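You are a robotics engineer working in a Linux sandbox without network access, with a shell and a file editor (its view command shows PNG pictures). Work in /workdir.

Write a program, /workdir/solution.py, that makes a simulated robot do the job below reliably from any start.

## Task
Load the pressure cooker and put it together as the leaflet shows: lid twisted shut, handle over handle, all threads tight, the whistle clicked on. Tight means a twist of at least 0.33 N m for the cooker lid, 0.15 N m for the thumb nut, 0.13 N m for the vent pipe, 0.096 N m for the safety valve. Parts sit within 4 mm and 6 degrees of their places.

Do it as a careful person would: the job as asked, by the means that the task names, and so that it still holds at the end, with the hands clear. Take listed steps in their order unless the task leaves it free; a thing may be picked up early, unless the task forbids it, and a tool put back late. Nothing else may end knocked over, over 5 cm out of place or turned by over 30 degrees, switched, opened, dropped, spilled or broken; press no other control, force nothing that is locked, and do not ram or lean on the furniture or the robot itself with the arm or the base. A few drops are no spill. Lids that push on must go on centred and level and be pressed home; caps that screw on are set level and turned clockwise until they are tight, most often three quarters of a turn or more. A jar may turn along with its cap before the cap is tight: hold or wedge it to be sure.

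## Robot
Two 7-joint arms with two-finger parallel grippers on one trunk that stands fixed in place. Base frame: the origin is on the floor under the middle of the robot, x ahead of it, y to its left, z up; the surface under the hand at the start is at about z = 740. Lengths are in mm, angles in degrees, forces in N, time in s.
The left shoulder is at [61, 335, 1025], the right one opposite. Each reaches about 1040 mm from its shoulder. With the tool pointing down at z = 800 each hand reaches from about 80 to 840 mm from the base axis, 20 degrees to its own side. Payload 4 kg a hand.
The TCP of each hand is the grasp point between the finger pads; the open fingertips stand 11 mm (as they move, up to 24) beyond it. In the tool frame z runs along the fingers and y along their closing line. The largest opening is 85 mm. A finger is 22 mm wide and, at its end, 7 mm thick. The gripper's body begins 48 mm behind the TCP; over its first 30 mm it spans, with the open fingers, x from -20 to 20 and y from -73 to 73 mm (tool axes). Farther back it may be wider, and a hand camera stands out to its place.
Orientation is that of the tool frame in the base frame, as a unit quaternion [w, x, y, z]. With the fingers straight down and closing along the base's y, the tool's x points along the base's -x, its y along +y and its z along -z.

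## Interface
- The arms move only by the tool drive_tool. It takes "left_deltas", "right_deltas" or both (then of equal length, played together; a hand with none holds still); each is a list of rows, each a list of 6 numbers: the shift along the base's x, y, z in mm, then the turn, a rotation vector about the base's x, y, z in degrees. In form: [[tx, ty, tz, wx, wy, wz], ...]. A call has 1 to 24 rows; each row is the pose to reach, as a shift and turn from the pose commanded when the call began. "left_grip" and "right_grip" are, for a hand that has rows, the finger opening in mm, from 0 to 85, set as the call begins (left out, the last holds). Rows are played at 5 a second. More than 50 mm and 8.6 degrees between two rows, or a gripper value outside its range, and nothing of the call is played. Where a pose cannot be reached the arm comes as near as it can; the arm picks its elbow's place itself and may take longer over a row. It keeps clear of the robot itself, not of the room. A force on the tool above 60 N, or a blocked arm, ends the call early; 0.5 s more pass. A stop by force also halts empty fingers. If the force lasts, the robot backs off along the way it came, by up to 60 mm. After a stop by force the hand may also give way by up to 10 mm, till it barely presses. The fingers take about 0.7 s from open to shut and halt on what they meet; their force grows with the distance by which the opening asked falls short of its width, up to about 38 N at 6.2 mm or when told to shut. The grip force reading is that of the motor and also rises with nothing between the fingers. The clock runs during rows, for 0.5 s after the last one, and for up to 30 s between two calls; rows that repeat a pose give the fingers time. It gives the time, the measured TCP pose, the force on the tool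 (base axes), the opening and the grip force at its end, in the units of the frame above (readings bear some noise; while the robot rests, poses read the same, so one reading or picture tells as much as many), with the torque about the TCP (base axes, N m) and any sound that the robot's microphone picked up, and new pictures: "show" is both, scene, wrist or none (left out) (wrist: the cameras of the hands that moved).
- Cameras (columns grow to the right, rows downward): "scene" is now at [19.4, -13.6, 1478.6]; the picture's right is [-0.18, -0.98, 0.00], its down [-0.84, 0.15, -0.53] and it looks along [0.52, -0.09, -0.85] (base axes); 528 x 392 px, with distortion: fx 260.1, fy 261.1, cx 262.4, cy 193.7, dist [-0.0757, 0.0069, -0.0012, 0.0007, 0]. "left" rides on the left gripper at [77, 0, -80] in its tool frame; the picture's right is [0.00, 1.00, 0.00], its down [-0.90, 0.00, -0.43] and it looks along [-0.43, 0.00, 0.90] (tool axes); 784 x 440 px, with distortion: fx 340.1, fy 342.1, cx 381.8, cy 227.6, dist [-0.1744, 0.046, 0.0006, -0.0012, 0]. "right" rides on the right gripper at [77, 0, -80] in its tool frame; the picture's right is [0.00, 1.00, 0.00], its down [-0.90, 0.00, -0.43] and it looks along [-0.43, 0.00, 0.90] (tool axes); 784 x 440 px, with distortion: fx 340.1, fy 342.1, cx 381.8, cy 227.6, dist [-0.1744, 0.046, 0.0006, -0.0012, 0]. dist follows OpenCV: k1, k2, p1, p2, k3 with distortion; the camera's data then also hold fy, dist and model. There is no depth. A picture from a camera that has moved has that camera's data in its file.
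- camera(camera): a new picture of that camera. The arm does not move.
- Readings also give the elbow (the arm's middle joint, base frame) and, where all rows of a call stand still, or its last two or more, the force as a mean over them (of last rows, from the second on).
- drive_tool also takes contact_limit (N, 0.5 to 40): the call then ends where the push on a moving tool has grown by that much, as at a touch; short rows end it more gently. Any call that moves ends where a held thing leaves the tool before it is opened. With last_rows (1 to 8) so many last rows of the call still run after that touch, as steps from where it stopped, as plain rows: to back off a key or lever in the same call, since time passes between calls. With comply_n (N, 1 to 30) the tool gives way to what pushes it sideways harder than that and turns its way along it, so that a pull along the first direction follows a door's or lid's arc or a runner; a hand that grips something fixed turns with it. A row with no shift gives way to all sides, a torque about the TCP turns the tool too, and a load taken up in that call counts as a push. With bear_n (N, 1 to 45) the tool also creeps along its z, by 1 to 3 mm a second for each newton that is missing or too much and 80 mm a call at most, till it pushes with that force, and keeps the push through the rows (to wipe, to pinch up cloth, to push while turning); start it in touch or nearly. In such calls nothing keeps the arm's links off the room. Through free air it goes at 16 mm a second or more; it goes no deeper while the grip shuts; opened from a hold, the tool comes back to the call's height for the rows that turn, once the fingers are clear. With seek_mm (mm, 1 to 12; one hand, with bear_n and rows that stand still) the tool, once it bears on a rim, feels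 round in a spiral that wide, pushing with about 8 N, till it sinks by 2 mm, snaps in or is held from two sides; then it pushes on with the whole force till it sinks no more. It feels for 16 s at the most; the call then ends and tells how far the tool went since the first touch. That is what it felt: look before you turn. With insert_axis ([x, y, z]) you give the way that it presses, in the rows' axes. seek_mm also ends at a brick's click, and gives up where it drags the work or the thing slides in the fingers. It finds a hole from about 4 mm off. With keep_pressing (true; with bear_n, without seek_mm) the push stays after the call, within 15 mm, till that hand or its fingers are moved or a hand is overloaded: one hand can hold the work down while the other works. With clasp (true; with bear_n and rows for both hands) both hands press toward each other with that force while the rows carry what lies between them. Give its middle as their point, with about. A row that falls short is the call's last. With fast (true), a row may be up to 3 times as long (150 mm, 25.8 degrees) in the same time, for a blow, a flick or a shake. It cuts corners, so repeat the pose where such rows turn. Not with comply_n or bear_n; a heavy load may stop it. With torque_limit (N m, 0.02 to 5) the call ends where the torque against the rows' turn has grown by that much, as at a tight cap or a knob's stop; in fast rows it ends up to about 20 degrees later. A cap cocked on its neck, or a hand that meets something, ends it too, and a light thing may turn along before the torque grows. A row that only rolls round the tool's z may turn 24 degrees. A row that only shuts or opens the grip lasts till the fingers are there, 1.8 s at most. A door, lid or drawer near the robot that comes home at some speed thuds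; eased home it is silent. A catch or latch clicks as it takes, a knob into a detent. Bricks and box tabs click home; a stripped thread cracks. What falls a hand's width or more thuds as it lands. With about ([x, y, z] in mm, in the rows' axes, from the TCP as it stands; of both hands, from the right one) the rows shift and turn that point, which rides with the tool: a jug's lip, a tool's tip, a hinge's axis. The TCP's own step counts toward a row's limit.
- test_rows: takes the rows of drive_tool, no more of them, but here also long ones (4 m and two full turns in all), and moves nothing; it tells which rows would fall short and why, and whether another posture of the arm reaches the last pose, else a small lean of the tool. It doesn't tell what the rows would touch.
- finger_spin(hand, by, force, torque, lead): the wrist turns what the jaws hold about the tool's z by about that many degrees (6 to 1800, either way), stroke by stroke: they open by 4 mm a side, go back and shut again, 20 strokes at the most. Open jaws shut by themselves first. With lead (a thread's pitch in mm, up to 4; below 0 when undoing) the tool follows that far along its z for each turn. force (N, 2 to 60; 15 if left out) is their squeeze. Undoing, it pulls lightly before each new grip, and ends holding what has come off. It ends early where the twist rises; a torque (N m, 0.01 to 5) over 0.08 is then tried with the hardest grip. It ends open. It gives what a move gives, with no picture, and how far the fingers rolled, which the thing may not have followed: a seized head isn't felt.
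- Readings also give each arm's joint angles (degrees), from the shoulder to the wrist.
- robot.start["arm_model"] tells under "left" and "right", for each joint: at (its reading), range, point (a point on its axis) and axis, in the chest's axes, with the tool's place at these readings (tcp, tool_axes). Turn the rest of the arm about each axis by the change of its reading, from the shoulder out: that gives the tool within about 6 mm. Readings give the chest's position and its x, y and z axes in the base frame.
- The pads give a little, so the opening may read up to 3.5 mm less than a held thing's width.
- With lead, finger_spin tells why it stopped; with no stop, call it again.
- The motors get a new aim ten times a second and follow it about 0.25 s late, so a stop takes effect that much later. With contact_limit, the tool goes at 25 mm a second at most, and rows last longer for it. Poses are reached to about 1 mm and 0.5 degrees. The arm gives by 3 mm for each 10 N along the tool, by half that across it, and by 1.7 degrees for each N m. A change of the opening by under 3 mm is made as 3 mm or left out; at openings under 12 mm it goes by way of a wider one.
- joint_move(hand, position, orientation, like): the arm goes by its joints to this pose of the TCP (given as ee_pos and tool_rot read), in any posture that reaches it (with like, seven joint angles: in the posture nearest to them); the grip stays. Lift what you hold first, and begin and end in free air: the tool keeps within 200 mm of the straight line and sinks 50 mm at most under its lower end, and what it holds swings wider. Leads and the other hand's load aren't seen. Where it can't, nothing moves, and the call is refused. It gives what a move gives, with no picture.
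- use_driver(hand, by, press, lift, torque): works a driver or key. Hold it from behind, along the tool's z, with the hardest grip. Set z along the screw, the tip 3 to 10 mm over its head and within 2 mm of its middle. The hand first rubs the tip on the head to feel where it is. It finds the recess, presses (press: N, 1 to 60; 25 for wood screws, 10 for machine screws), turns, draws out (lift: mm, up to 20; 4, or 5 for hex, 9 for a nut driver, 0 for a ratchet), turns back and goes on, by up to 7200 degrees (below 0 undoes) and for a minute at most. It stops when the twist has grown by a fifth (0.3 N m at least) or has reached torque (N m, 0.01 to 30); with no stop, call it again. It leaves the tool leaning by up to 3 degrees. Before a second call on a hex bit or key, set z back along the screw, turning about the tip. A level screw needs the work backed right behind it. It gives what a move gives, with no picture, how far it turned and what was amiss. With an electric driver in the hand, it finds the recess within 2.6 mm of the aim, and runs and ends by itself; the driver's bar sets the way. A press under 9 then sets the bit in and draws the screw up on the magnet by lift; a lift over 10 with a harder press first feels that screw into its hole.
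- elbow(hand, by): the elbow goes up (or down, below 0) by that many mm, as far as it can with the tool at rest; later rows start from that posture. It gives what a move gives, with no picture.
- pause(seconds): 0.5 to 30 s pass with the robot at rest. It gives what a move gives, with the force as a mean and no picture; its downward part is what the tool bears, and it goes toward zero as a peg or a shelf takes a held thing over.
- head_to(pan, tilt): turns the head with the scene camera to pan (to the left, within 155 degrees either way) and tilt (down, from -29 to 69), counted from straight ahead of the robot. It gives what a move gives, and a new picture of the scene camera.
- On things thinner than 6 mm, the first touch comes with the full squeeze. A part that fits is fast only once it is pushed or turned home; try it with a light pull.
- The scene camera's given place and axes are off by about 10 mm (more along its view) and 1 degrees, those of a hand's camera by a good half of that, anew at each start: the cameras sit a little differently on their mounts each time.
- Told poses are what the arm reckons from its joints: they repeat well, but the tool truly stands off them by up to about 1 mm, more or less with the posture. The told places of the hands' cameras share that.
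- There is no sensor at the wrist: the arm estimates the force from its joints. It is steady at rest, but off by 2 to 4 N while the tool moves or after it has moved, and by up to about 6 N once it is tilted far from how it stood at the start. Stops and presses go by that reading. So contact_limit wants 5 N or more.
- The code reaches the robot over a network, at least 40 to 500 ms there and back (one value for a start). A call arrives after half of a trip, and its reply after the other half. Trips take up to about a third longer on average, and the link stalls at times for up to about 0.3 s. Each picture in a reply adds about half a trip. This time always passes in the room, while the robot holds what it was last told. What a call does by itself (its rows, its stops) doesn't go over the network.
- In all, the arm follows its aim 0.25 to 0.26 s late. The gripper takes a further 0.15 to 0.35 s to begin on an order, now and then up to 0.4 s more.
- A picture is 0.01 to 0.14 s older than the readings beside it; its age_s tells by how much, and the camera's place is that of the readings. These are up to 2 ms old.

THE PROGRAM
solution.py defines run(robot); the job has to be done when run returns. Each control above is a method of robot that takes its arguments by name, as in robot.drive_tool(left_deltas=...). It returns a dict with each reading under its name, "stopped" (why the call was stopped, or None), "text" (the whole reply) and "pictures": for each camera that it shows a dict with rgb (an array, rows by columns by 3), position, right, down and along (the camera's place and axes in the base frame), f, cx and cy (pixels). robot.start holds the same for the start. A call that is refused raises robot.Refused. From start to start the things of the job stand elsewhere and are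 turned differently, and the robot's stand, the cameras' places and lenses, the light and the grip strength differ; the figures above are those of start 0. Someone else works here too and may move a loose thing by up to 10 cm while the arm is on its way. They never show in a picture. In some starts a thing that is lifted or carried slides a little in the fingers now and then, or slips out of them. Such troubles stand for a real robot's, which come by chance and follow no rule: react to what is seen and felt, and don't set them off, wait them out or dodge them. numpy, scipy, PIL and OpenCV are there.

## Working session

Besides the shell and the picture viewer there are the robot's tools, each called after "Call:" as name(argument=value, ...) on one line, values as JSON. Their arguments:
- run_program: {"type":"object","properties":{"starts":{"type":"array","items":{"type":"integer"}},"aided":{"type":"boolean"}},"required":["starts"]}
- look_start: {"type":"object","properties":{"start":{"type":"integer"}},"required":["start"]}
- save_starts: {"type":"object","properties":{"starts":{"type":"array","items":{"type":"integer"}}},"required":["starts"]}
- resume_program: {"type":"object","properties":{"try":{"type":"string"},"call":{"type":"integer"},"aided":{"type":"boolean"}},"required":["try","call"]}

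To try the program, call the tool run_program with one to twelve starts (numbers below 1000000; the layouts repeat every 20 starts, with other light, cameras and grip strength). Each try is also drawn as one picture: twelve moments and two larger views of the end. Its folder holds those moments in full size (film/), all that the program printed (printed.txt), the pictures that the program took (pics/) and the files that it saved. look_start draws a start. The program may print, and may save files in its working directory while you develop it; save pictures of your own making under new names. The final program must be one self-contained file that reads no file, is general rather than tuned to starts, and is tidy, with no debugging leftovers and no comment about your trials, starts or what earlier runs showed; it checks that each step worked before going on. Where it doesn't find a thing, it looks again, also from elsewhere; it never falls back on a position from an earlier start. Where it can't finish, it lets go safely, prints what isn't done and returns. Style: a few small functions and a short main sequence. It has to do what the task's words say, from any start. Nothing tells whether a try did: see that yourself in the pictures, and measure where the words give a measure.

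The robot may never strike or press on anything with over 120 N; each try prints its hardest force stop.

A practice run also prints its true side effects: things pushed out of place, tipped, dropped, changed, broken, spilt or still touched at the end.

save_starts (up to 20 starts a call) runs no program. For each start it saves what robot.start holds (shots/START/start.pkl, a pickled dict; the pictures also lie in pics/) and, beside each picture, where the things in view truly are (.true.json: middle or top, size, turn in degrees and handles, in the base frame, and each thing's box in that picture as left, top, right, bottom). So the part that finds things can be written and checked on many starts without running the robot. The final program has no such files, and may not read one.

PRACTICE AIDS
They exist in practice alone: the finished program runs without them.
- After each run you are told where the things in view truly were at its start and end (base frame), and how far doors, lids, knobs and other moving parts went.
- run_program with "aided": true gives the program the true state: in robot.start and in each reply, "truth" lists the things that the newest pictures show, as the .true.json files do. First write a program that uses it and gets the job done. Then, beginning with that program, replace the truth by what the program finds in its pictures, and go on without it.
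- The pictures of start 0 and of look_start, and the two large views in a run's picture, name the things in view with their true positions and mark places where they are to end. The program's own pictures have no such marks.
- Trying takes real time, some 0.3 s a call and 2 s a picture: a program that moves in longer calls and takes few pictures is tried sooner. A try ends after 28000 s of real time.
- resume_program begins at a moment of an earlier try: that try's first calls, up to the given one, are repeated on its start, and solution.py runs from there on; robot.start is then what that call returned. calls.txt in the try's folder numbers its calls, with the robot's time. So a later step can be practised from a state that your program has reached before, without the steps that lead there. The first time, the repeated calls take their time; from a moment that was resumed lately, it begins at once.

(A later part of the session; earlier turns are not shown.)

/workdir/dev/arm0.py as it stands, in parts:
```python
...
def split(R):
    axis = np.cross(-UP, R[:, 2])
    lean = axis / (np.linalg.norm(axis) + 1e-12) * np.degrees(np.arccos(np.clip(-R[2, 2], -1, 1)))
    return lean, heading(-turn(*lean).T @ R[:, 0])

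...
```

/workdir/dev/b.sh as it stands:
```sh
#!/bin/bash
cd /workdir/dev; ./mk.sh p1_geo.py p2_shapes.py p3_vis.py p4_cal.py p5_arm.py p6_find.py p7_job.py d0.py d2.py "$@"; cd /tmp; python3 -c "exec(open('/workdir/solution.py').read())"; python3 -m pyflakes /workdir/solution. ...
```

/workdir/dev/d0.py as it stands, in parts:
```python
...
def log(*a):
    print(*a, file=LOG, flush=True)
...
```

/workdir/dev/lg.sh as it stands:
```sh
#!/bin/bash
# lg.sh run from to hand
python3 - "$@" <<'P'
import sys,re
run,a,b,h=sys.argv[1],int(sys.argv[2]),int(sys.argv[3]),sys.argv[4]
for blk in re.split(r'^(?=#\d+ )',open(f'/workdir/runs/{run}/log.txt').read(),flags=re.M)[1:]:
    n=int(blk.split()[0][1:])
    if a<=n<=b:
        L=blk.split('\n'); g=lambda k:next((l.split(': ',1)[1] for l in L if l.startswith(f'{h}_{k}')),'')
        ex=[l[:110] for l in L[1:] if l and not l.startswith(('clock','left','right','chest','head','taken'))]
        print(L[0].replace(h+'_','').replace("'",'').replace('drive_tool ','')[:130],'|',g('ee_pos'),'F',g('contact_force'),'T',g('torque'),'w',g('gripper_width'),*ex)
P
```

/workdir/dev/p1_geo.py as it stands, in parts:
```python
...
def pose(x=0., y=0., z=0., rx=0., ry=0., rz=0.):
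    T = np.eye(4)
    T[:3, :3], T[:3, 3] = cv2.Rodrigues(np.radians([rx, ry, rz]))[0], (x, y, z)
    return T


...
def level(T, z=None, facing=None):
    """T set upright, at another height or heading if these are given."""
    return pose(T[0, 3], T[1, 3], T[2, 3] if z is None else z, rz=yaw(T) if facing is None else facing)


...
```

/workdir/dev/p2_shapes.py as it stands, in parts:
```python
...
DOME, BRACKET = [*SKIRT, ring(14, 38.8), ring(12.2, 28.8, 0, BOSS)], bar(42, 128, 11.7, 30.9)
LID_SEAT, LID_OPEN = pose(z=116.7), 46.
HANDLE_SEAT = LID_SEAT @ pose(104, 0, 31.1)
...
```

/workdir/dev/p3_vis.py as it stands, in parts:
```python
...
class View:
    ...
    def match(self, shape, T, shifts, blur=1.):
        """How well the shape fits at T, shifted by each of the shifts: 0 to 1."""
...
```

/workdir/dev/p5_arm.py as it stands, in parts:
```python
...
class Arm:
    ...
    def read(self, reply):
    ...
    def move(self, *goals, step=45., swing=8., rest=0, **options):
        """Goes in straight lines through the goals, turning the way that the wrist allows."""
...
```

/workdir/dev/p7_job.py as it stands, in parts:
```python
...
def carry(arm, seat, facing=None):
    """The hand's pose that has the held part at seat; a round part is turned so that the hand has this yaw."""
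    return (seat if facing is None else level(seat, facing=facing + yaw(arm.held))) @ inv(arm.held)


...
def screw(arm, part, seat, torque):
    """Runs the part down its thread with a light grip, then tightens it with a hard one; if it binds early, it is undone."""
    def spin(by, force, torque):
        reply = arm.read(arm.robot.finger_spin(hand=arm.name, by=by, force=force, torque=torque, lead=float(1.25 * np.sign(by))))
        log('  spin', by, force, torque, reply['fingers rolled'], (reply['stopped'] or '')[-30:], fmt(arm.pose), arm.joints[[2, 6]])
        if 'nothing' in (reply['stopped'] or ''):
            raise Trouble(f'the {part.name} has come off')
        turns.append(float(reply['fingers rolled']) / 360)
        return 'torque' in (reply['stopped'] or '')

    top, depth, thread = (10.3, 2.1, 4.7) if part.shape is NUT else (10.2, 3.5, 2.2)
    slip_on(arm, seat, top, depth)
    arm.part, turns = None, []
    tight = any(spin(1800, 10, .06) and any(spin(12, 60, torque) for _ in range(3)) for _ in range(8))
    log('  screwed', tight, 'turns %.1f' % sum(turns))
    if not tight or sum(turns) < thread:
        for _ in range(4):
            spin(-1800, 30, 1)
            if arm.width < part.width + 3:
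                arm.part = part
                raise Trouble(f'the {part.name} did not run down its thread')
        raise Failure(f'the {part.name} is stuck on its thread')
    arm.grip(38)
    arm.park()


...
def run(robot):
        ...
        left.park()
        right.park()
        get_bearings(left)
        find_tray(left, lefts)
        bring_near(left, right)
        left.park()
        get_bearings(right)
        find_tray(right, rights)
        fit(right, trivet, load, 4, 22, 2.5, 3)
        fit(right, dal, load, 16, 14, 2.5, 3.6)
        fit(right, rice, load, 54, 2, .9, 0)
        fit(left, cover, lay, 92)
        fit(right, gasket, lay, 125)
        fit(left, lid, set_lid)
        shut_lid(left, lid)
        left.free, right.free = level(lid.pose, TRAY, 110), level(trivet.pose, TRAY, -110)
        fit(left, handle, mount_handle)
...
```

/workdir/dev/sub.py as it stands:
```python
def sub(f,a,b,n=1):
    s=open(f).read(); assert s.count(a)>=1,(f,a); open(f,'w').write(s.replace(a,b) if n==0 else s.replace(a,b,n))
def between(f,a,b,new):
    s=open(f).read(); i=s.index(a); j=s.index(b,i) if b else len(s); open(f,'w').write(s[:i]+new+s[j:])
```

```bash
cd /workdir; cd dev; python3 t2.py 049; grep -n -A22 "== thumb nut" ../runs/049_start210/dev.txt | cut -c1-200 | head -90
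```

```text
049 200 [0.3 1.1 0.  0. ] [0.  2.1 0.  0. ] [-0.3  1.9  0.   0. ] [0.  0.6 0.  0. ]
049 201 [0.1 1.  0.  0. ] [-0.1  2.4  0.   0. ] [0.1 1.  0.  0. ] [-0.4  0.2  0.   0. ]
049 203 [-0.1  0.8  0.   0. ] [-0.7  1.7  0.   0. ] [0.2 1.1 0.  0. ] [-0.4  0.3  0.   0. ]
049 204 [-0.2  1.1  0.   0. ] [-0.6  2.4  0.   0. ] [-0.7  1.2  1.8  1.8] [-0.6  1.6  1.4  1.4]
049 207 [0.6 1.4 0.  0. ] [0.4 2.9 0.  0. ] [0.7 1.6 0.  0. ] [0.7 1.6 0.  0. ]
049 208 [0.1 1.2 0.  0. ] [0.5 2.2 0.  0. ] [0.5 1.8 0.  0. ] [-0.   1.1  0.   0. ]
049 209 [ 0.3 -0.9  0.   0. ] [-0.2 -2.2  0.   0. ] [-1.  -1.1  0.   0. ] [-1.  -1.1  0.   0. ]
049 210 [-0.2  0.3  0.   0. ] [-1.   0.9  0.   0. ] [-0.8 -0.3  1.   1. ] [-1.4 -1.   0.   0. ]
049 211 [-0.6  0.9  0.   0. ] [-0.3  2.3  0.   0. ] [-0.8  1.5  0.   0. ] [-1.3  0.8  0.   0. ]
049 214 [0.7 0.9 0.  0. ] [0.3 3.  0.  0. ] [0.3 1.6 0.  0. ] [0.4 0.2 0.  0. ]
049 218 [0.8 0.4 0.  0. ] [1.1 1.7 0.  0. ] [1.  0.5 0.  0. ] [-0.1  0.1  0.   0. ]
049 219 [0.9 1.4 0.  0. ] [0.2 2.6 0.  0. ] [-0.7  1.7  0.   0. ] [-0.8  0.4  0.   0. ]
[[ 0.2  0.8  0.   0. ]
 [-0.   1.8  0.   0. ]
 [-0.1  1.   0.2  0.2]
 [-0.4  0.4  0.1  0.1]]
[[0.4 0.6 0.  0. ]
 [0.6 1.3 0.  0. ]
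 [0.6 0.9 0.6 0.6]
 [0.6 0.8 0.4 0.4]]
max xy [1.7 3.  1.9 1.8]
rel [[-0.3  1.1  0.   0. ]
 [-0.1 -0.8  0.2  0.2]
 [-0.3 -0.7 -0.1 -0.1]] [2.2 1.4 1.4]
78:== thumb nut #237 t477
79-  measure [239, 241] [530.2 490.3 744.0] y-0.0 t0.0 err [-0.8 -0.7  0. ] met 0.95 0.98
80-  picked #246 w 23.2 held [-0.0 0.0 -26.5] y165.0 t0.0 yaw -165 j7 2
81-  #249 held [0.2 0.2 -26.5] y165.0 t0.0 | [607.5 117.7 939.3] y-106.0 t0.6 err [0.5 0.7 0.3]
82-  track [249] [552.8 118.0 856.7] y-0.9 t0.0 err [-0.2  0.7 -0.3] 0.1 met 0.88
83-  #251 held [0.4 0.3 -26.5] y165.0 t0.0 | [606.8 117.1 914.2] y-105.9 t0.6 err [-0.2  1.1  0.2]
84-  track [249, 251] [552.9 118.0 856.7] y-0.9 t0.0 err [-0.1  0.6 -0.3] 0.1 met 0.88 0.87
85-  lower #255 True [603.8 116.6 910.3] y-105.9 t0.6 [-2.1 -0.6  2.8]
86-  slip (0, 3) gap 10.6 [-2.1 -0.6  2.8] [-0.3  3.3 10.6]
87-  lower #260 True [606.9 117.3 907.2] y-105.9 t0.1 [-1.8 -1.4  2.2]
88-  slip (0, 0) gap 7.5 [-1.8 -1.4  2.2] [ 0.2 -0.1  7.5]
89-  spin 1800 10 0.06 830.0  [606.3 117.1 934.7] y-21.0 t0.6 [-42.8 159.9]
90-  spin 1800 10 0.06 720.0  [607.1 116.8 935.3] y-21.5 t0.8 [-43.3 160.6]
91-  spin 1800 10 0.06 586.0 t rose to the torque asked for [606.6 117.3 935.0] y156.2 t0.6 [-3.   1.3]
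92-  spin 12 60 0.22 12.0  [606.5 117.5 935.1] y144.3 t0.7 [-5.9 12. ]
93-  spin 12 60 0.22 1.0 the grip shut on nothing [605.7 116.6 937.9] y141.8 t0.7 [-6.5 14.1]
94-  locate 270 [553.3 117.4 856.7] y-1.5 t0.0 err [ 0.3  0.1 -0.3] -0.5 met 0.92
95-  spot 272 thumb nut 15 None
96-  spot 272 thumb nut 140 [489.9 511.5 744.0] y11.7 t0.0 err [-44.1 -30.5  -0. ]
97-  lies 274 thumb nut side [481.6 524.9 744.0] y-8.3 t0.0 (0, [534.0, 542.0, 750.0])
98-  !measure #276: the thumb nut is not where it was
99-  !pick #276: the thumb nut is not where it was
100-  locate 281 [553.5 117.9 856.7] y-1.5 t0.0 err [ 0.5  0.6 -0.3] -0.5 met 0.92
```

```bash
cd /workdir; dev/lg.sh 049_start210 260 268 left; python3 - <<'E'
import re
t=open('/workdir/runs/049_start210/log.txt').read()
for blk in re.split(r'^(?=#\d+ )',t,flags=re.M)[1:]:
    n=int(blk.split()[0][1:])
    if 263<=n<=265: print('\n'.join(l for l in blk.split('\n') if not l.startswith(('right','chest','head'))))
E
grep -h "spin 12" runs/04[1-39]_*/dev.txt | awk '{print $4,$5,$6,$7,$8,$9,$10}' | sed 's/\[.*//' | sort | uniq -c | sort -k2,2 -k3,3n | head -80
```

```text
#260 {contact_limit: 6, deltas: ([0.0, 0.0, -17.8, -0.0, -0.0, 0.0], 12)} | [607.3, 116.9, 933.7] F [-1.8, -1.4, 2.2] T [0.05, -0.33, 0.1] w 23.2 stopped in row 9 (left hand): the force on the tool changed by as much as was asked; the commanded pose now li
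#261 finger_spin {hand: left, by: 1800, force: 10, torque: 0.06, lead: 1.25} | [606.3, 117.1, 934.7] F [1.3, -0.5, 0.8] T [-0.13, 0.16, 0.05] w 35.3 fingers rolled: 830.0 strokes: 6
#262 finger_spin {hand: left, by: 1800, force: 10, torque: 0.06, lead: 1.25} | [607.1, 116.8, 935.3] F [0.4, -0.1, 1.6] T [-0.07, -0.1, 0.03] w 35.3 fingers rolled: 720.0 strokes: 5
#263 finger_spin {hand: left, by: 1800, force: 10, torque: 0.06, lead: 1.25} | [606.6, 117.3, 935.0] F [-1.7, -1.3, 1.2] T [0.13, -0.21, 0.05] w 35.7 fingers rolled: 586.0 strokes: 6 stopped: the twist at the wrist rose to the torque asked for
#264 finger_spin {hand: left, by: 12, force: 60, torque: 0.22, lead: 1.25} | [606.5, 117.5, 935.1] F [-0.4, 0.0, 1.2] T [0.04, 0.04, 0.07] w 37.2 fingers rolled: 12.0 strokes: 1
#265 finger_spin {hand: left, by: 12, force: 60, torque: 0.22, lead: 1.25} | [605.7, 116.6, 937.9] F [0.2, 1.1, 1.5] T [-0.1, 0.09, 0.02] w 0.0 fingers rolled: 1.0 strokes: 1 stopped: the grip shut on nothing
#266 {deltas: ([0.0, 0.0, 40.0, 0.0, 0.0, -0.0], 2)} | [606.1, 116.6, 978.3] F [-0.5, -1.2, 0.1] T [0.07, -0.06, 0.12] w 0.0
#267 {deltas: ([0.0, 0.0, 12.1, 0.3, 0.6, -0.0], 1)} | [605.3, 116.9, 990.2] F [-0.6, -1.7, 0.0] T [0.15, -0.01, 0.05] w 0.0
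#268 {deltas: ([-205.7, 283.4, 90.0, 0.0, 0.0, -21.8], 9)} | [401.1, 399.7, 1080.1] F [-0.5, -2.6, 2.1] T [0.34, -0.15, 0.07] w 0.0
#263 finger_spin {'hand': 'left', 'by': 1800, 'force': 10, 'torque': 0.06, 'lead': 1.25}
clock: 737.4
left_ee_pos: [606.6, 117.3, 935.0]
left_tool_rot: [0.001, 0.979, -0.206, 0.005]
left_contact_force: [-1.7, -1.3, 1.2]
left_mean force: [-1.67, -1.2, 1.18]
left_torque: [0.13, -0.21, 0.05]
left_gripper_width: 35.7
left_grasp_force: 0.2
left_joint angles: [19.6, 42.3, -3.0, 64.8, 2.1, 72.3, 1.3]
left_elbow: [327.9, 240.0, 1336.0]
fingers rolled: 586.0
strokes: 6
stopped: the twist at the wrist rose to the torque asked for

#264 finger_spin {'hand': 'left', 'by': 12, 'force': 60, 'torque': 0.22, 'lead': 1.25}
clock: 743.6
left_ee_pos: [606.5, 117.5, 935.1]
left_tool_rot: [0.002, 0.952, -0.307, 0.006]
left_contact_force: [-0.4, 0.0, 1.2]
left_mean force: [-0.45, 0.01, 1.25]
left_torque: [0.04, 0.04, 0.07]
left_gripper_width: 37.2
left_grasp_force: 0.0
left_joint angles: [18.2, 42.4, -5.9, 64.7, 4.0, 72.4, 12.0]
left_elbow: [330.9, 247.0, 1336.1]
fingers rolled: 12.0
strokes: 1

#265 finger_spin {'hand': 'left', 'by': 12, 'force': 60, 'torque': 0.22, 'lead': 1.25}
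clock: 760.2
left_ee_pos: [605.7, 116.6, 937.9]
left_tool_rot: [0.001, 0.945, -0.327, 0.006]
left_contact_force: [0.2, 1.1, 1.5]
left_mean force: [0.05, 0.4, 2.6]
left_torque: [-0.1, 0.09, 0.02]
left_gripper_width: 0.0
left_grasp_force: 24.0
left_joint angles: [18.0, 42.2, -6.5, 64.6, 4.5, 72.6, 14.1]
left_elbow: [330.1, 248.0, 1337.0]
fingers rolled: 1.0
strokes: 1
stopped: the grip shut on nothing

     43 0.14 1.0 t rose to the torque
      2 0.14 2.0 t rose to the torque
     44 0.19 1.0 t rose to the torque
      1 0.22 1.0 the grip shut on nothing
     91 0.22 1.0 t rose to the torque
      3 0.22 2.0 t rose to the torque
      2 0.22 11.0 
     77 0.22 12.0 
```

```bash
cd /workdir; for s in 203 214 209 201; do echo $s; grep -E "^==|spin|screwed|slip \(" runs/049_start$s/dev.txt | grep -A24 -m1 "thumb nut" | cut -c1-150; done
```

```text
203
== thumb nut #237 t370
  slip (0, 3) gap 10.4 [0.7 0.9 1.5] [-0.2  3.  10.4]
  slip (0, 0) gap 7.3 [-0.9  1.6  1.7] [ 0.2 -0.   7.3]
  spin 1800 10 0.06 830.0  [568.1 -26.8 930.3] y-25.2 t0.8 [-37.1 154.5]
  spin 1800 10 0.06 730.0  [567.7 -26.3 928.4] y-35.2 t0.8 [-40.1 163.1]
  spin 1800 10 0.06 579.0 t rose to the torque asked for [567.6 -26.5 928.0] y149.0 t0.6 [-2.  -5.2]
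  spin 12 60 0.22 12.0  [567.8 -26.7 928.1] y136.9 t0.5 [-4.6  5.8]
  spin 12 60 0.22 1.0 t rose to the torque asked for [567.9 -26.8 928.3] y124.9 t0.5 [-7.4 16.8]
  screwed True turns 6.0
== thumb nut #266 t626
  slip (0, 3) gap 10.5 [-0.5  0.6  1.4] [-0.1  2.9 10.5]
  slip (0, 0) gap 7.2 [ 0.5  0.5 -0.7] [-0.5  0.2  7.2]
  spin 1800 10 0.06 820.0  [617.1 -30.4 931.9] y-15.5 t0.6 [-27.  154.2]
  spin 1800 10 0.06 720.0  [617.9 -30.8 929.6] y-15.3 t0.8 [-27.1 153.6]
  spin 1800 10 0.06 604.0 t rose to the torque asked for [617.2 -31.3 928.7] y141.6 t1.2 [-1.7  4.4]
  spin 12 60 0.22 1.0 t rose to the torque asked for [617.0 -31.1 928.8] y133.3 t1.1 [-3.2 12.2]
  screwed True turns 6.0
== washer #294 t870
  slip (0, 3) gap 13.5 [-0.9  1.6  1. ] [-0.   3.7 13.5]
  slip (0, 0) gap 5.4 [0.8 0.8 2.8] [-0.  -0.5  5.4]
== washer #320 t905
  slip (0, 3) gap 14.0 [-0.5  0.5  2.2] [ 0.3  3.2 14. ]
  slip (0, 0) gap 3.9 [-1.1  0.4  0.3] [-0.4 -0.1  3.9]
== safety valve #347 t940
  slip (0, 3) gap 10.7 [1.3 0.6 1.7] [ 0.3  3.3 10.7]
214
== thumb nut #251 t391
  slip (0, 3) gap 10.2 [-0.6  2.6  0.5] [-0.3  3.2 10.2]
  slip (0, 0) gap 7.2 [ 0.4  0.3 -2.4] [-0.4 -0.6  7.2]
  spin 1800 10 0.06 820.0  [602.2 112.5 930.3] y-22.5 t0.3 [-43.2 160.7]
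  spin 1800 10 0.06 720.0  [602.2 112.6 927.8] y-23.1 t0.7 [-44.  161.3]
  spin 1800 10 0.06 605.0 t rose to the torque asked for [602.1 112.5 925.9] y145.0 t0.7 [-5.4 11.2]
  spin 12 60 0.22 12.0  [602.1 112.6 925.8] y133.3 t0.9 [-8.3 21.7]
  spin 12 60 0.22 12.0  [602.1 112.7 925.8] y121.2 t0.7 [-11.1  32.3]
  spin 12 60 0.22 1.0 t rose to the torque asked for [602.1 112.9 925.9] y115.7 t0.6 [-12.4  37.2]
  screwed True turns 6.0
== thumb nut #284 t658
  slip (0, 3) gap 10.3 [-1.3  2.2  1.6] [ 0.3  3.2 10.3]
  slip (0, 0) gap 7.1 [-1.6  2.6  0.6] [-0.  -0.   7.1]
  spin 1800 10 0.06 810.0  [650.4 101.4 930.6] y-12.9 t0.7 [-35.3 157.6]
  spin 1800 10 0.06 720.0  [650.3 102.2 927.7] y-13.0 t1.0 [-35.7 157.7]
  spin 1800 10 0.06 605.0 t rose to the torque asked for [650.0 102.0 926.5] y139.3 t1.3 [-4.6 17.5]
  spin 12 60 0.22 12.0  [650.1 102.0 926.3] y127.7 t1.1 [-7.1 28.1]
  spin 12 60 0.22 12.0  [650.1 102.3 926.4] y116.8 t1.2 [-9.5 38.1]
  spin 12 60 0.22 1.0 t rose to the torque asked for [650.2 102.5 926.7] y113.4 t1.0 [-10.3  41.4]
  screwed True turns 6.0
== washer #314 t911
  slip (0, 3) gap 13.2 [1.1 1.2 0.3] [-0.5  2.7 13.2]
  slip (0, 0) gap 5.6 [ 1.1 -0.2 -0.7] [0.  0.2 5.6]
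== washer #342 t949
  slip (0, 3) gap 13.6 [-0.8  2.1  1.3] [ 0.1  3.1 13.6]
209
== thumb nut #221 t385
  slip (0, 3) gap 10.1 [-1.8  0.2  3.7] [-0.5  3.3 10.1]
  slip (0, 0) gap 6.9 [-0.3 -0.3  1.6] [-0.8 -0.   6.9]
  spin 1800 10 0.06 830.0  [591.8 97.8 929.9] y-31.5 t0.8 [-46.2 166.5]
  spin 1800 10 0.06 710.0  [592.5 97.6 927.9] y-21.2 t1.0 [-42.9 157. ]
  spin 1800 10 0.06 605.0 t rose to the torque asked for [592.0 97.5 926.3] y141.7 t1.7 [-5.3 11.1]
  spin 12 60 0.22 12.0  [592.0 97.6 926.1] y129.8 t1.7 [-8.2 21.8]
  spin 12 60 0.22 12.0  [591.9 97.8 925.9] y117.9 t1.6 [-11.1  32.4]
  spin 12 60 0.22 1.0 t rose to the torque asked for [591.9 97.9 926.0] y113.5 t1.5 [-12.2  36.4]
  screwed True turns 6.0
== thumb nut #264 t663
  slip (0, 3) gap 10.6 [1.  0.4 2.9] [ 0.4  2.7 10.6]
  slip (0, 0) gap 7.4 [-1.1 -0.5  1.8] [ 0.3 -0.3  7.4]
  spin 1800 10 0.06 810.0  [641.2 86.7 931.6] y-12.3 t0.6 [-35.1 155.5]
  spin 1800 10 0.06 720.0  [641.7 88.1 930.7] y-12.9 t0.7 [-35.9 156.1]
  spin 1800 10 0.06 605.0 t rose to the torque asked for [642.2 87.2 929.0] y141.4 t0.7 [-4.1 14.1]
  spin 12 60 0.22 12.0  [642.1 87.0 929.1] y129.2 t0.8 [-6.8 25.3]
  spin 12 60 0.22 1.0 t rose to the torque asked for [641.9 86.7 929.4] y117.7 t0.7 [-9.1 35.7]
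  screwed True turns 6.0
== washer #294 t924
  slip (0, 3) gap 13.2 [1.1 1.1 1.8] [ 0.9  2.2 13.2]
  slip (0, 0) gap 5.5 [-1.8 -0.9  1.4] [-0.2 -0.6  5.5]
== washer #322 t965
  slip (0, 3) gap 11.5 [-0.3  1.9  0.5] [-0.8  2.2 11.5]
  slip (0, 0) gap 7.0 [0.7 0.  2.1] [-0.4  0.2  7. ]
201
== thumb nut #238 t435
  slip (0, 3) gap 10.1 [0.  0.2 1.7] [-0.2  3.8 10.1]
  slip (0, 0) gap 7.2 [ 0.8 -1.3  0.5] [0.7 0.4 7.2]
  spin 1800 10 0.06 830.0  [578.9 -10.4 931.1] y-26.9 t0.7 [-36.  158.4]
  spin 1800 10 0.06 720.0  [578.8 -10.8 929.5] y-27.3 t0.7 [-38.6 157.9]
  spin 1800 10 0.06 604.0 t rose to the torque asked for [578.9 -10.8 928.1] y145.6 t0.5 [-2.9 -0.4]
  spin 12 60 0.22 1.0 t rose to the torque asked for [579.0 -10.8 928.2] y131.8 t0.3 [-6.  12.3]
  screwed True turns 6.0
== thumb nut #268 t696
  slip (0, 3) gap 10.2 [1.  0.2 0.5] [-0.   3.  10.2]
  slip (0, 0) gap 6.8 [ 0.2 -1.6  0.6] [0.1 0.  6.8]
  spin 1800 10 0.06 820.0  [629.2 -16.0 930.2] y-15.2 t0.3 [-26.9 155.6]
  spin 1800 10 0.06 720.0  [629.4 -16.3 929.7] y-15.3 t0.3 [-28.2 155.4]
  spin 1800 10 0.06 604.0 t rose to the torque asked for [629.3 -15.6 928.2] y144.4 t0.3 [-1.9  3.8]
  spin 12 60 0.22 12.0  [629.3 -15.7 928.3] y132.5 t0.5 [-3.9 15. ]
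  spin 12 60 0.22 1.0 t rose to the torque asked for [629.2 -15.7 928.4] y122.8 t0.4 [-5.6 24.3]
  screwed True turns 6.0
== washer #300 t952
  slip (0, 3) gap 13.2 [-0.9 -1.   1.2] [ 0.6  3.1 13.2]
  slip (0, 0) gap 5.2 [-1.  -0.2  1.4] [0.1 0.2 5.2]
== washer #328 t997
  slip (0, 3) gap 13.6 [0.  0.2 0.3] [-0.6  3.7 13.6]
  slip (0, 0) gap 3.3 [ 1.3 -1.8  0.3] [-0.3 -0.4  3.3]
== safety valve #356 t1042
  slip (0, 3) gap 10.7 [0.2 0.  0.8] [ 0.2  3.2 10.7]
```

```bash
cd /workdir; python3 - <<'E'
import re,glob
for f in sorted(glob.glob('runs/04[1239]_*/dev.txt')):
    cur=None;out=[]
    for l in open(f):
        if l.startswith('=='): cur=l.split('#')[0][3:].strip()
        m=re.match(r'\s+slip \(.*gap (\S+)',l)
        if m: zs=[]; gap=m.group(1)
        m=re.match(r'\s+lower #\d+ \w+ \[(\S+) (\S+) (\S+)\]',l)
        if m: z0=float(m.group(3))
        m=re.match(r'\s+spin (\S+) (\S+) (\S+) (\S+).*?\[(\S+) (\S+) (\S+)\]',l)
        if m: zs.append(float(m.group(7)))
        if 'screwed' in l or ('spin' in l and 'nothing' in l): out.append(f"{cur[:5]} {zs[0]:.0f}>{zs[-1]:.1f}")
    print(f[5:17],' | '.join(out))
E
```

```text
041_start106 thumb 931>929.2 | thumb 932>928.6 | safet 915>914.1 | vent  926>926.2
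041_start71/ thumb 931>927.8 | thumb 930>926.2 | safet 915>914.9 | vent  926>926.6
041_start74/ thumb 933>930.9 | thumb 932>928.9 | safet 919>917.9 | vent  927>926.3
041_start76/ thumb 930>926.4 | thumb 932>927.7 | safet 917>916.2 | vent  926>925.1
041_start77/ thumb 932>931.2 | thumb 931>930.7 | safet 916>915.8 | vent  926>925.8
041_start79/ thumb 932>929.6 | thumb 930>926.4 | safet 917>916.2 | vent  925>924.9
041_start80/ thumb 929>925.8 | thumb 931>928.0 | safet 917>916.4 | vent  927>926.6
041_start81/ thumb 932>929.3 | thumb 929>926.6 | safet 918>916.8 | vent  926>926.6
041_start87/ thumb 931>926.0 | thumb 930>927.8 | safet 916>916.1 | vent  926>925.6
041_start88/ thumb 931>926.7 | thumb 930>926.6 | safet 916>914.2 | vent  926>925.0
041_start92/ thumb 931>927.7 | thumb 930>926.5 | safet 916>915.5 | vent  927>926.4
041_start95/ thumb 932>928.1 | thumb 930>927.4 | safet 916>915.0 | vent  925>925.1
042_start102 thumb 930>926.1 | thumb 930>927.0 | safet 916>915.7 | vent  927>927.5
042_start103 thumb 932>929.1 | thumb 930>926.5 | safet 915>914.0 | vent  927>925.3
042_start104 thumb 931>929.3 | thumb 931>928.6 | safet 916>916.5 | vent  926>926.3
042_start105 thumb 930>925.3 | thumb 930>925.3 | safet 917>916.4 | vent  927>926.0
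042_start109 thumb 930>925.8 | thumb 931>926.9 | safet 916>915.1 | vent  926>926.2
042_start110 thumb 932>929.0 | thumb 932>929.3 | safet 916>914.8 | vent  926>926.6
042_start113 thumb 931>928.4 | thumb 932>928.8 | safet 916>915.8 | vent  927>927.4
042_start118 thumb 932>928.4 | thumb 933>929.0
042_start120 thumb 932>929.3 | thumb 931>926.9 | safet 916>914.2
042_start127 thumb 929>926.0 | thumb 932>926.3 | safet 916>915.5 | vent  927>926.6
042_start135 thumb 931>927.5 | thumb 932>928.1 | safet 917>916.9 | vent  927>926.4
042_start81/ thumb 932>929.6 | thumb 930>927.2 | safet 915>913.9 | vent  929>927.6
043_start104 thumb 932>928.5 | thumb 931>928.8 | safet 916>915.3 | vent  926>925.4
043_start118 thumb 932>928.1 | thumb 934>928.4 | safet 917>916.7 | vent  925>923.5
043_start120 thumb 930>925.5 | thumb 931>928.1 | safet 916>916.0 | vent  927>927.6
043_start141 thumb 932>930.2 | thumb 931>928.9 | safet 918>917.0 | vent  925>925.1
043_start142 thumb 929>925.7 | thumb 930>925.7
043_start143 thumb 931>929.3 | thumb 931>927.8 | safet 916>916.8 | vent  926>924.9
043_start146 thumb 932>929.5 | thumb 933>929.2 | safet 918>917.0 | vent  926>925.0
043_start148 thumb 932>931.7 | thumb 931>926.2 | safet 918>918.1 | vent  925>924.3
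043_start151 thumb 932>929.9 | thumb 932>929.0 | safet 916>916.2 | vent  925>925.0
043_start153 thumb 930>927.8 | thumb 932>929.8 | safet 916>915.3 | vent  925>925.3
043_start156 thumb 931>929.0 | thumb 931>926.0 | safet 916>915.4 | vent  926>925.9
043_start159 thumb 930>925.9 | thumb 932>926.5 | safet 917>915.9 | vent  926>925.5
049_start200 thumb 927>925.4 | thumb 932>927.8 | safet 915>914.7 | vent  926>925.8
049_start201 thumb 931>928.2 | thumb 930>928.4 | safet 916>915.5 | vent  925>924.9
049_start203 thumb 930>928.3 | thumb 932>928.8 | safet 916>916.2 | vent  925>924.5
049_start204 thumb 930>925.8 | thumb 932>930.4 | safet 917>916.5 | vent  927>927.0
049_start207 thumb 931>925.7 | thumb 930>925.3 | safet 917>916.4 | vent  927>926.4
049_start208 thumb 932>928.4 | thumb 930>926.2 | safet 916>916.1 | vent  926>925.2
049_start209 thumb 930>926.0 | thumb 932>929.4 | safet 916>914.3 | vent  925>923.9
049_start210 thumb 935>937.9
049_start211 thumb 932>930.2 | thumb 932>929.1 | safet 916>915.2 | vent  927>926.7
049_start214 thumb 930>925.9 | thumb 931>926.7 | safet 916>915.0 | vent  925>924.7
049_start218 thumb 930>926.0 | thumb 929>925.9 | safet 918>917.4 | vent  926>925.5
049_start219 thumb 931>928.7 | thumb 932>928.4 | safet 916>915.7 | vent  926>925.9
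```

```bash
cd /workdir/dev; cat t2.py; for s in 209 214 207; do echo $s; grep -A22 -m1 "== dal" ../runs/049_start$s/dev.txt | cut -c1-170; done; python3 t2.py 046 | head -12
```

```text
exec(open('h.py').read())
import re,sys
def last_truth(run):
    out={}
    for n in vnums(run):
        if n>200: break
        d=pickle.load(open(f'/workdir/runs/{run}/v{n:04d}.pkl','rb'))
        t={x['name']:x for x in d['truth']}
        if 'pressure cooker' not in t: continue
        P=tpose(t['pressure cooker'])
        ins={k:np.array(t[k]['centre'])-P[:3,3] for k in ('ring trivet','dal pan','rice pan','pan cover') if k in t and norm(np.array(t[k]['centre'][:2])-P[:2,3])<10}
        zs={'ring trivet':12,'dal pan':37,'rice pan':75,'pan cover':105}
        for k,v in ins.items():
            if v[2]<zs[k]+5: out.setdefault(k,[]).append(np.r_[v-[0,0,zs[k]],t[k]['tilt']])
        far=P[:2,3]-[61,-335]
    return out,P
R=[]
for run in sorted(r.split('/')[-1] for p in sys.argv[1:] for r in glob.glob('/workdir/runs/'+p+'_start*')):
    o,P=last_truth(run)
    if 'dal pan' not in o: continue
    b=np.degrees(np.arctan2(P[1,3]+335,P[0,3]-61))+180
    M=pose(rz=-b)[:2,:2]
    row=[np.r_[M@np.mean(o[k],0)[:2],np.mean(o[k],0)[2:]] if k in o else np.full(4,np.nan) for k in ('ring trivet','dal pan','rice pan','pan cover')]
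    R.append(row); print(run[:3],run[9:].rjust(3),*row)
R=np.array(R); print(np.nanmean(R,0)); print(np.nanstd(R,0)); print('max xy',np.nanmax(norm(R[...,:2],axis=2),0)); print('rel',np.nanmean(np.diff(R,axis=1),0),np.nanmax(norm(np.diff(R,axis=1)[...,:2],axis=2),0))
209
== dal pan #64 t130
  measure [66, 68] [656.9 -126.9 744.0] y-0.0 t0.0 err [-0.1  1.1 -0. ] met 1.00 0.94
  picked #73 w 3.9 held [-0.0 53.5 -54.2] y150.0 t0.0 yaw -150 j7 2
  #76 held [0.3 53.0 -54.3] y150.0 t0.5 | [526.9 57.2 909.4] y13.2 t0.5 err [-0.1  0.2 -0.6] tt1
  track [76] [535.5 107.4 740.0] y-7.9 t0.0 err [-0.5  0.   0. ] 0.1 met 1.00
  #78 held [0.4 52.9 -54.2] y149.9 t0.4 | [536.3 106.4 879.6] y13.0 t0.2 err [ 0.3  0.4 -0.4] tt1
  track [76, 78] [535.7 107.6 740.0] y-7.9 t0.0 err [-0.4  0.1  0. ] 0.1 met 1.00 0.98
  lower #85 True [537.7 105.8 768.3] y13.0 t13.7 [-1.8 -0.3  1.5]
  track [93] [535.7 107.6 740.0] y-7.9 t0.0 err [-0.3  0.2  0. ] 0.1 met 1.00
  inspect [-0.9 2.7 -0.4] y-0.0 t1.4 | [535.2 110.4 755.6] y-7.9 t1.4 err [ 1.2  0.4 -0.4]
== rice pan #93 t173
  measure [95, 97] [504.6 -260.1 744.0] y-0.0 t0.0 err [-0.4  0.9 -0. ] met 1.00 0.76
  picked #102 w 3.9 held [-0.0 53.5 -53.6] y165.0 t0.0 yaw -165 j7 -4
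  #105 held [0.6 53.0 -53.9] y164.9 t0.6 | [525.8 61.0 909.8] y27.8 t0.6 err [-0.2  1.  -0.2] tt1
  track [105] [535.7 107.4 740.0] y-7.9 t0.0 err [-0.3 -0.   0. ] 0.1 met 1.00
  #107 held [0.7 52.6 -53.8] y164.7 t0.4 | [535.3 109.3 879.9] y27.5 t0.4 err [ 0.3  0.3 -0.1] tt1
  track [105, 107] [535.6 107.4 740.0] y-7.9 t0.0 err [-0.4 -0.1  0. ] 0.1 met 1.00 0.98
  lower #114 True [535.0 109.5 796.6] y27.5 t2.1 [-0.6 -1.9 -2.4]
  track [119] [535.7 107.6 740.0] y-7.9 t0.0 err [-0.3  0.2  0. ] 0.1 met 1.00
  inspect [-0.0 1.4 -2.0] y-0.0 t0.3 | [535.9 109.0 792.0] y-7.9 t0.3 err [-0.1  0.  -2. ]
== cover #119 t211
  measure [122, 124] [504.4 328.9 744.0] y0.0 t0.0 err [ 0.4 -0.1  0. ] met 0.98 0.92
  picked #129 w 22.1 held [0.0 -0.0 -36.7] y-180.0 t0.0 yaw 180 j7 -3
214
== dal pan #93 t156
  measure [95, 97] [698.5 -148.8 744.0] y0.0 t0.0 err [0.5 0.2 0. ] met 1.00 0.97
  picked #102 w 4.3 held [0.0 53.5 -54.8] y165.0 t0.0 yaw -165 j7 -4
  #105 held [0.0 53.2 -55.0] y165.0 t0.3 | [536.4 72.3 909.4] y28.5 t0.6 err [ 0.4  0.3 -0.6] tt1
  track [105] [546.0 120.6 740.0] y-8.9 t0.0 err [-0.2 -0.8  0. ] 0.1 met 0.98
  #107 held [0.2 53.3 -54.9] y164.9 t0.1 | [545.8 121.0 879.6] y28.3 t0.0 err [ 0.8  0.  -0.4] tt1
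  track [105, 107] [546.0 120.5 740.0] y-8.9 t0.0 err [-0.1 -0.8  0. ] 0.1 met 0.98 0.94
  lower #114 False [548.3 119.5 767.1] y28.2 t13.6 [-1.5  1.   2.2]
  track [122] [545.9 120.7 740.0] y-8.8 t0.0 err [-0.3 -0.6  0. ] 0.2 met 0.98
  inspect [2.5 -0.4 -0.5] y0.0 t1.2 | [548.3 119.9 755.5] y-8.8 t1.2 err [ 0.3  0.9 -0.5]
== rice pan #122 t197
  measure [124, 126] [542.3 -277.0 744.0] y-0.0 t0.0 err [ 0.3  0.  -0. ] met 1.00 0.75
  picked #131 w 4.3 held [-0.0 53.5 -53.8] y165.0 t0.0 yaw -165 j7 6
  #134 held [0.4 53.0 -54.1] y164.7 t1.6 | [538.1 71.3 909.8] y28.0 t1.6 err [ 0.1  0.3 -0.2] tt1
  track [134] [546.3 120.4 740.0] y-8.8 t0.0 err [ 0.1 -0.9  0. ] 0.2 met 0.98
  #136 held [0.6 53.2 -54.0] y164.5 t1.3 | [547.1 119.8 880.0] y27.9 t0.2 err [ 0.1 -0.2  0. ] tt1
  track [134, 136] [546.1 120.4 740.0] y-8.9 t0.0 err [-0. -1.  0.] 0.1 met 0.98 0.88
  lower #143 True [547.2 120.5 796.6] y28.0 t1.9 [ 0.  -0.4 -1.9]
  track [148] [545.7 120.8 740.0] y-8.8 t0.0 err [-0.4 -0.6  0. ] 0.2 met 0.98
  inspect [1.1 -0.7 -1.2] y-0.0 t0.7 | [546.7 119.9 792.8] y-8.8 t0.7 err [-0.3 -0.1 -1.2]
== cover #148 t232
  measure [151, 153] [543.2 323.1 744.0] y0.0 t0.0 err [-0.8  1.1  0. ] met 0.98 0.94
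  picked #158 w 22.0 held [0.0 -0.0 -35.9] y-180.0 t0.0 yaw 180 j7 2
207
== dal pan #84 t172
  measure [86, 88] [595.1 -333.1 744.0] y0.0 t0.0 err [-0.9 -1.1  0. ] met 1.00 0.97
  picked #93 w 4.3 held [0.0 53.5 -54.2] y-180.0 t0.0 yaw -180 j7 -5
  #96 held [0.9 53.2 -54.2] y179.6 t0.3 | [466.0 -105.4 910.6] y32.9 t0.1 err [-0.  -0.4  0.6]
  track [96] [483.3 -57.4 740.0] y-4.9 t0.0 err [-0.4 -1.1  0. ] 0.1 met 0.99
  #98 held [1.1 53.1 -54.3] y179.4 t0.2 | [483.7 -58.8 880.7] y32.6 t0.5 err [-0.3 -0.8 -0.3] tt1
  track [96, 98] [483.3 -57.5 740.0] y-5.0 t0.0 err [-0.4 -1.1  0. ] -0.0 met 0.99 0.96
  lower #105 False [485.5 -59.7 767.8] y32.6 t13.4 [-0.7  1.6  0.9]
  track [113] [482.9 -57.3 740.0] y-4.7 t0.0 err [-0.8 -1.   0. ] 0.3 met 1.00
  inspect [2.2 -1.8 -0.6] y0.0 t0.8 | [484.9 -59.3 755.5] y-4.7 t0.8 err [-0.1 -0.3 -0.5]
== rice pan #113 t222
  measure [115, 117] [447.0 -470.7 744.0] y0.0 t0.0 err [-1.  -0.7  0. ] met 1.00 0.89
  picked #122 w 4.3 held [-0.0 53.5 -54.6] y-165.0 t0.0 yaw 165 j7 -1
  #125 held [0.9 52.9 -54.7] y-165.0 t1.6 | [466.4 -105.7 910.7] y48.3 t1.3 err [-0.6 -0.7 -0.3] tt1
  track [125] [483.3 -57.1 740.0] y-4.9 t0.0 err [-0.4 -0.7  0. ] 0.1 met 0.98
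  #127 held [1.0 52.8 -54.5] y-165.1 t1.6 | [484.4 -58.6 880.9] y48.2 t0.2 err [ 0.4 -0.6 -0.1] tt1
  track [125, 127] [483.2 -57.2 740.0] y-5.0 t0.0 err [-0.5 -0.8  0. ] 0.0 met 0.99 0.94
  lower #134 True [484.4 -57.9 796.0] y48.2 t1.5 [ 1.8 -0.7 -1.3]
  track [139] [482.8 -57.1 740.0] y-4.7 t0.0 err [-0.9 -0.8  0. ] 0.3 met 1.00
  inspect [0.8 -1.4 -1.2] y0.0 t0.4 | [483.4 -58.5 792.9] y-4.7 t0.4 err [-0.6 -0.5 -1.1]
== cover #139 t265
  measure [142, 144] [439.5 129.9 744.0] y0.0 t0.0 err [ 0.5 -0.1  0. ] met 0.85 0.83
  picked #149 w 21.6 held [0.0 -0.0 -36.1] y-150.0 t0.0 yaw 150 j7 -9
046 160 [-0.1  1.5  0.   0. ] [-0.1  2.5  0.   0. ] [-0.6  1.8  0.   0. ] [nan nan nan nan]
046 162 [0.6 1.  0.  0. ] [-0.5  2.   0.   0. ] [-1.1  1.2  0.   0. ] [nan nan nan nan]
046 164 [-0.4  0.7  0.   0. ] [-0.1  1.7  0.   0. ] [-0.1  1.7  0.   0. ] [nan nan nan nan]
046 173 [1.1 0.8 0.  0. ] [ 1.2 -0.6  0.   0. ] [ 1.2 -0.6  0.   0. ] [nan nan nan nan]
046 182 [0. 1. 0. 0.] [-0.3  0.7  0.   0. ] [0.  1.4 0.  0. ] [nan nan nan nan]
046 185 [-0.7  0.6  0.   0. ] [-0.4  1.8  0.   0. ] [-0.4  1.8  0.   0. ] [nan nan nan nan]
046 193 [0.  1.1 0.  0. ] [1.  2.2 0.  0. ] [0.3 1.4 0.  0. ] [nan nan nan nan]
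046 198 [ 1.  -0.1  0.   0. ] [0.5 0.6 0.  0. ] [-0.1  0.1  0.   0. ] [nan nan nan nan]
046 199 [0.  0.8 0.  0. ] [-0.2  2.8  0.   0. ] [-0.8  2.   0.   0. ] [nan nan nan nan]
[[ 0.2  0.8  0.   0. ]
 [ 0.1  1.5  0.   0. ]
 [-0.2  1.2  0.   0. ]/workdir/dev/t2.py:25: RuntimeWarning: Mean of empty slice
  R=np.array(R); print(np.nanmean(R,0)); print(np.nanstd(R,0)); print('max xy',np.nanmax(norm(R[...,:2],axis=2),0)); print('rel',np.nanmean(np.diff(R,axis=1),0),np.nanmax(norm(np.diff(R,axis=1)[...,:2],axis=2),0))
numpy/lib/_nanfunctions_impl.py:2015: RuntimeWarning: Degrees of freedom <= 0 for slice.
  var = nanvar(a, axis=axis, dtype=dtype, out=out, ddof=ddof,
/workdir/dev/t2.py:25: RuntimeWarning: All-NaN slice encountered
  R=np.array(R); print(np.nanmean(R,0)); print(np.nanstd(R,0)); print('max xy',np.nanmax(norm(R[...,:2],axis=2),0)); print('rel',np.nanmean(np.diff(R,axis=1),0),np.nanmax(norm(np.diff(R,axis=1)[...,:2],axis=2),0))
```

```bash
cd /workdir/dev; mkdir -p bak049; cp p?_*.py bak049/; cat > z9.py <<'E'
from sub import *
sub('p7_job.py',"lead=float(1.25 * np.sign(by))))","lead=PITCH if by > 0 else -PITCH))")
sub('p7_job.py','''        turns.append(float(reply['fingers rolled']) / 360)
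''','''        turns.append(float(reply['fingers rolled']) / 360)
        if by > 0:
            arm.move(level(arm.pose, max(low, high - PITCH * sum(turns))))
''')
sub('p7_job.py','''    arm.part, turns = None, []
''','''    arm.part, turns, high, low = None, [], arm.pose[2, 3], carry(arm, arm.pot.pose @ seat)[2, 3]
''')
sub('p7_job.py','''    """Runs the part down its thread with a light grip, then tightens it with a hard one; if it binds early, it is undone."""
''','''    """Runs the part down its thread with a light grip, then tightens it with a hard one; if it binds early, it is undone.

    After each spin the hand is set back to the height that the part has come down to.
    """
''')
sub('p7_job.py',"load, 4, 22, 2.5, 3)","load, 4, 22, 2.5, 2.2)")
sub('p2_shapes.py',"LID_SEAT, LID_OPEN = pose(z=116.7), 46.","LID_SEAT, LID_OPEN, PITCH = pose(z=116.7), 46., 1.25")
E
PYTHONPATH=. python3 z9.py; diff bak049/p7_job.py p7_job.py; ./b.sh; cat d2.py | head -120; grep -h "screwed" ../runs/049_*/dev.txt | sort | uniq -c; grep -h -B1 "spin 1800" ../runs/049_*/dev.txt | grep "slip (" | awk '{print $5}' | sort -n | tr '\n' ' '
```

```text
222c222,225
<     """Runs the part down its thread with a light grip, then tightens it with a hard one; if it binds early, it is undone."""
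---
>     """Runs the part down its thread with a light grip, then tightens it with a hard one; if it binds early, it is undone.
> 
>     After each spin the hand is set back to the height that the part has come down to.
>     """
224c227
<         reply = arm.read(arm.robot.finger_spin(hand=arm.name, by=by, force=force, torque=torque, lead=float(1.25 * np.sign(by))))
---
>         reply = arm.read(arm.robot.finger_spin(hand=arm.name, by=by, force=force, torque=torque, lead=PITCH if by > 0 else -PITCH))
228a232,233
>         if by > 0:
>             arm.move(level(arm.pose, max(low, high - PITCH * sum(turns))))
233c238
<     arm.part, turns = None, []
---
>     arm.part, turns, high, low = None, [], arm.pose[2, 3], carry(arm, arm.pot.pose @ seat)[2, 3]
371c376
<         fit(right, trivet, load, 4, 22, 2.5, 3)
---
>         fit(right, trivet, load, 4, 22, 2.5, 2.2)

TN = {'pot': 'pressure cooker', 'trivet': 'ring trivet', 'cover': 'pan cover', 'lid': 'cooker lid', 'handle': 'lid handle', 'washer': 'fibre washer', 'whistle': 'whistle weight'}
_versus = versus
def versus(robot, name, T, period=0): return _versus(robot, TN.get(name, name), T, period)
G = {}
def wrapf(name, after):
    f = globals()[name]
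    def g(*a, **k):
        try: r = f(*a, **k)
        except Trouble as e:
            log(f'  !{name} #{G["r"].n}:', e); raise
        after(r, *a, **k); return r
    globals()[name] = g
def vs(part):
    if part.pose is None: return None
    if part.shape in (SHUT_POT, HANDLED_POT): return versus(G['r'], 'lid', part.pose @ LID_SEAT, 360)
    return versus(G['r'], part.name, part.pose, part.shape.period)
def mets(views, part): return ' '.join('%.2f' % v.met(part.shape, part.pose) for v in views)
wrapf('measure', lambda r, arm, views, part: log('  measure', [v.n for v in views], vs(part), 'met', mets(views, part)))
wrapf('track', lambda r, views, base: log('  track', [v.n for v in views], vs(base), 'met', mets(views, base)))
wrapf('locate', lambda r, arm, part: part is arm.pot and log('  locate', r.n, vs(part), 'met', mets([r], part)))
wrapf('inspect', lambda r, arm, part, seat, *a: log('  inspect', fmt(inv(seat) @ r), '|', versus(G['r'], part.name, arm.pot.pose @ r, part.shape.period)))
wrapf('get_bearings', lambda r, arm: log('cal', arm.name, arm.mount[:3, 3], rotvec(arm.mount[:3, :3]).round(2).tolist(), vs(arm.pot)))
wrapf('pick', lambda r, arm, part: log('  picked #%d' % G['r'].n, 'w', arm.width, 'held', fmt(arm.held), 'yaw %.0f j7 %.0f' % (yaw(arm.pose), arm.joints[6])))
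_fit = fit
def fit(arm, part, *a):
    log(f'== {part.name} #{G["r"].n} t{G["r"].clock:.0f}'); _fit(arm, part, *a)
_spot = spot
def spot(arm, view, part, near, radius):
    T = _spot(arm, view, part, near, radius)
    if T is None or 20 < radius < 300: log('  spot', view.n, part.name, radius, None if T is None else versus(G['r'], part.name, T))
    return T
_lower = Arm.lower
def lower(self, *a, **k):
    r = _lower(self, *a, **k); log('  lower #%d' % G['r'].n, r, fmt(self.pose if self.held is None else self.pose @ self.held), self.force); return r
Arm.lower = lower
_run = run
def run(robot):
    G['r'] = Spy(robot); _run(G['r']); log('clock', G['r'].clock)
def lie(part): return ('up', 'side', 'upended')[len(part.shape.tips)]
def tilt_of(part):
    ts = [t for t in G['r'].truth if t['name'] == TN.get(part.name, part.name)]
    t = ts and min(ts, key=lambda t: norm(np.array(t['centre'][:2]) - part.pose[:2, 3]))
    return t and (t['tilt'], t['centre'])
wrapf('locate', lambda r, arm, part: part.looks and log('  lies', r.n, part.name, lie(part), fmt(part.pose), tilt_of(part)))
wrapf('quarter_turn', lambda r, arm, waist: log('  quarter', waist, arm.joints))
      1   screwed True turns 2.8
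     11   screwed True turns 2.9
     10   screwed True turns 3.0
      3   screwed True turns 5.9
     19   screwed True turns 6.0
3.6 3.7 3.8 3.9 4.0 4.0 4.1 4.1 4.2 4.3 4.3 4.5 4.6 4.6 4.6 4.6 4.7 4.7 4.8 4.8 4.9 5.0 6.4 6.7 6.8 6.9 6.9 7.0 7.0 7.1 7.1 7.1 7.1 7.1 7.2 7.2 7.2 7.3 7.3 7.3 7.4 7.4 7.4 7.5 7.5 
```

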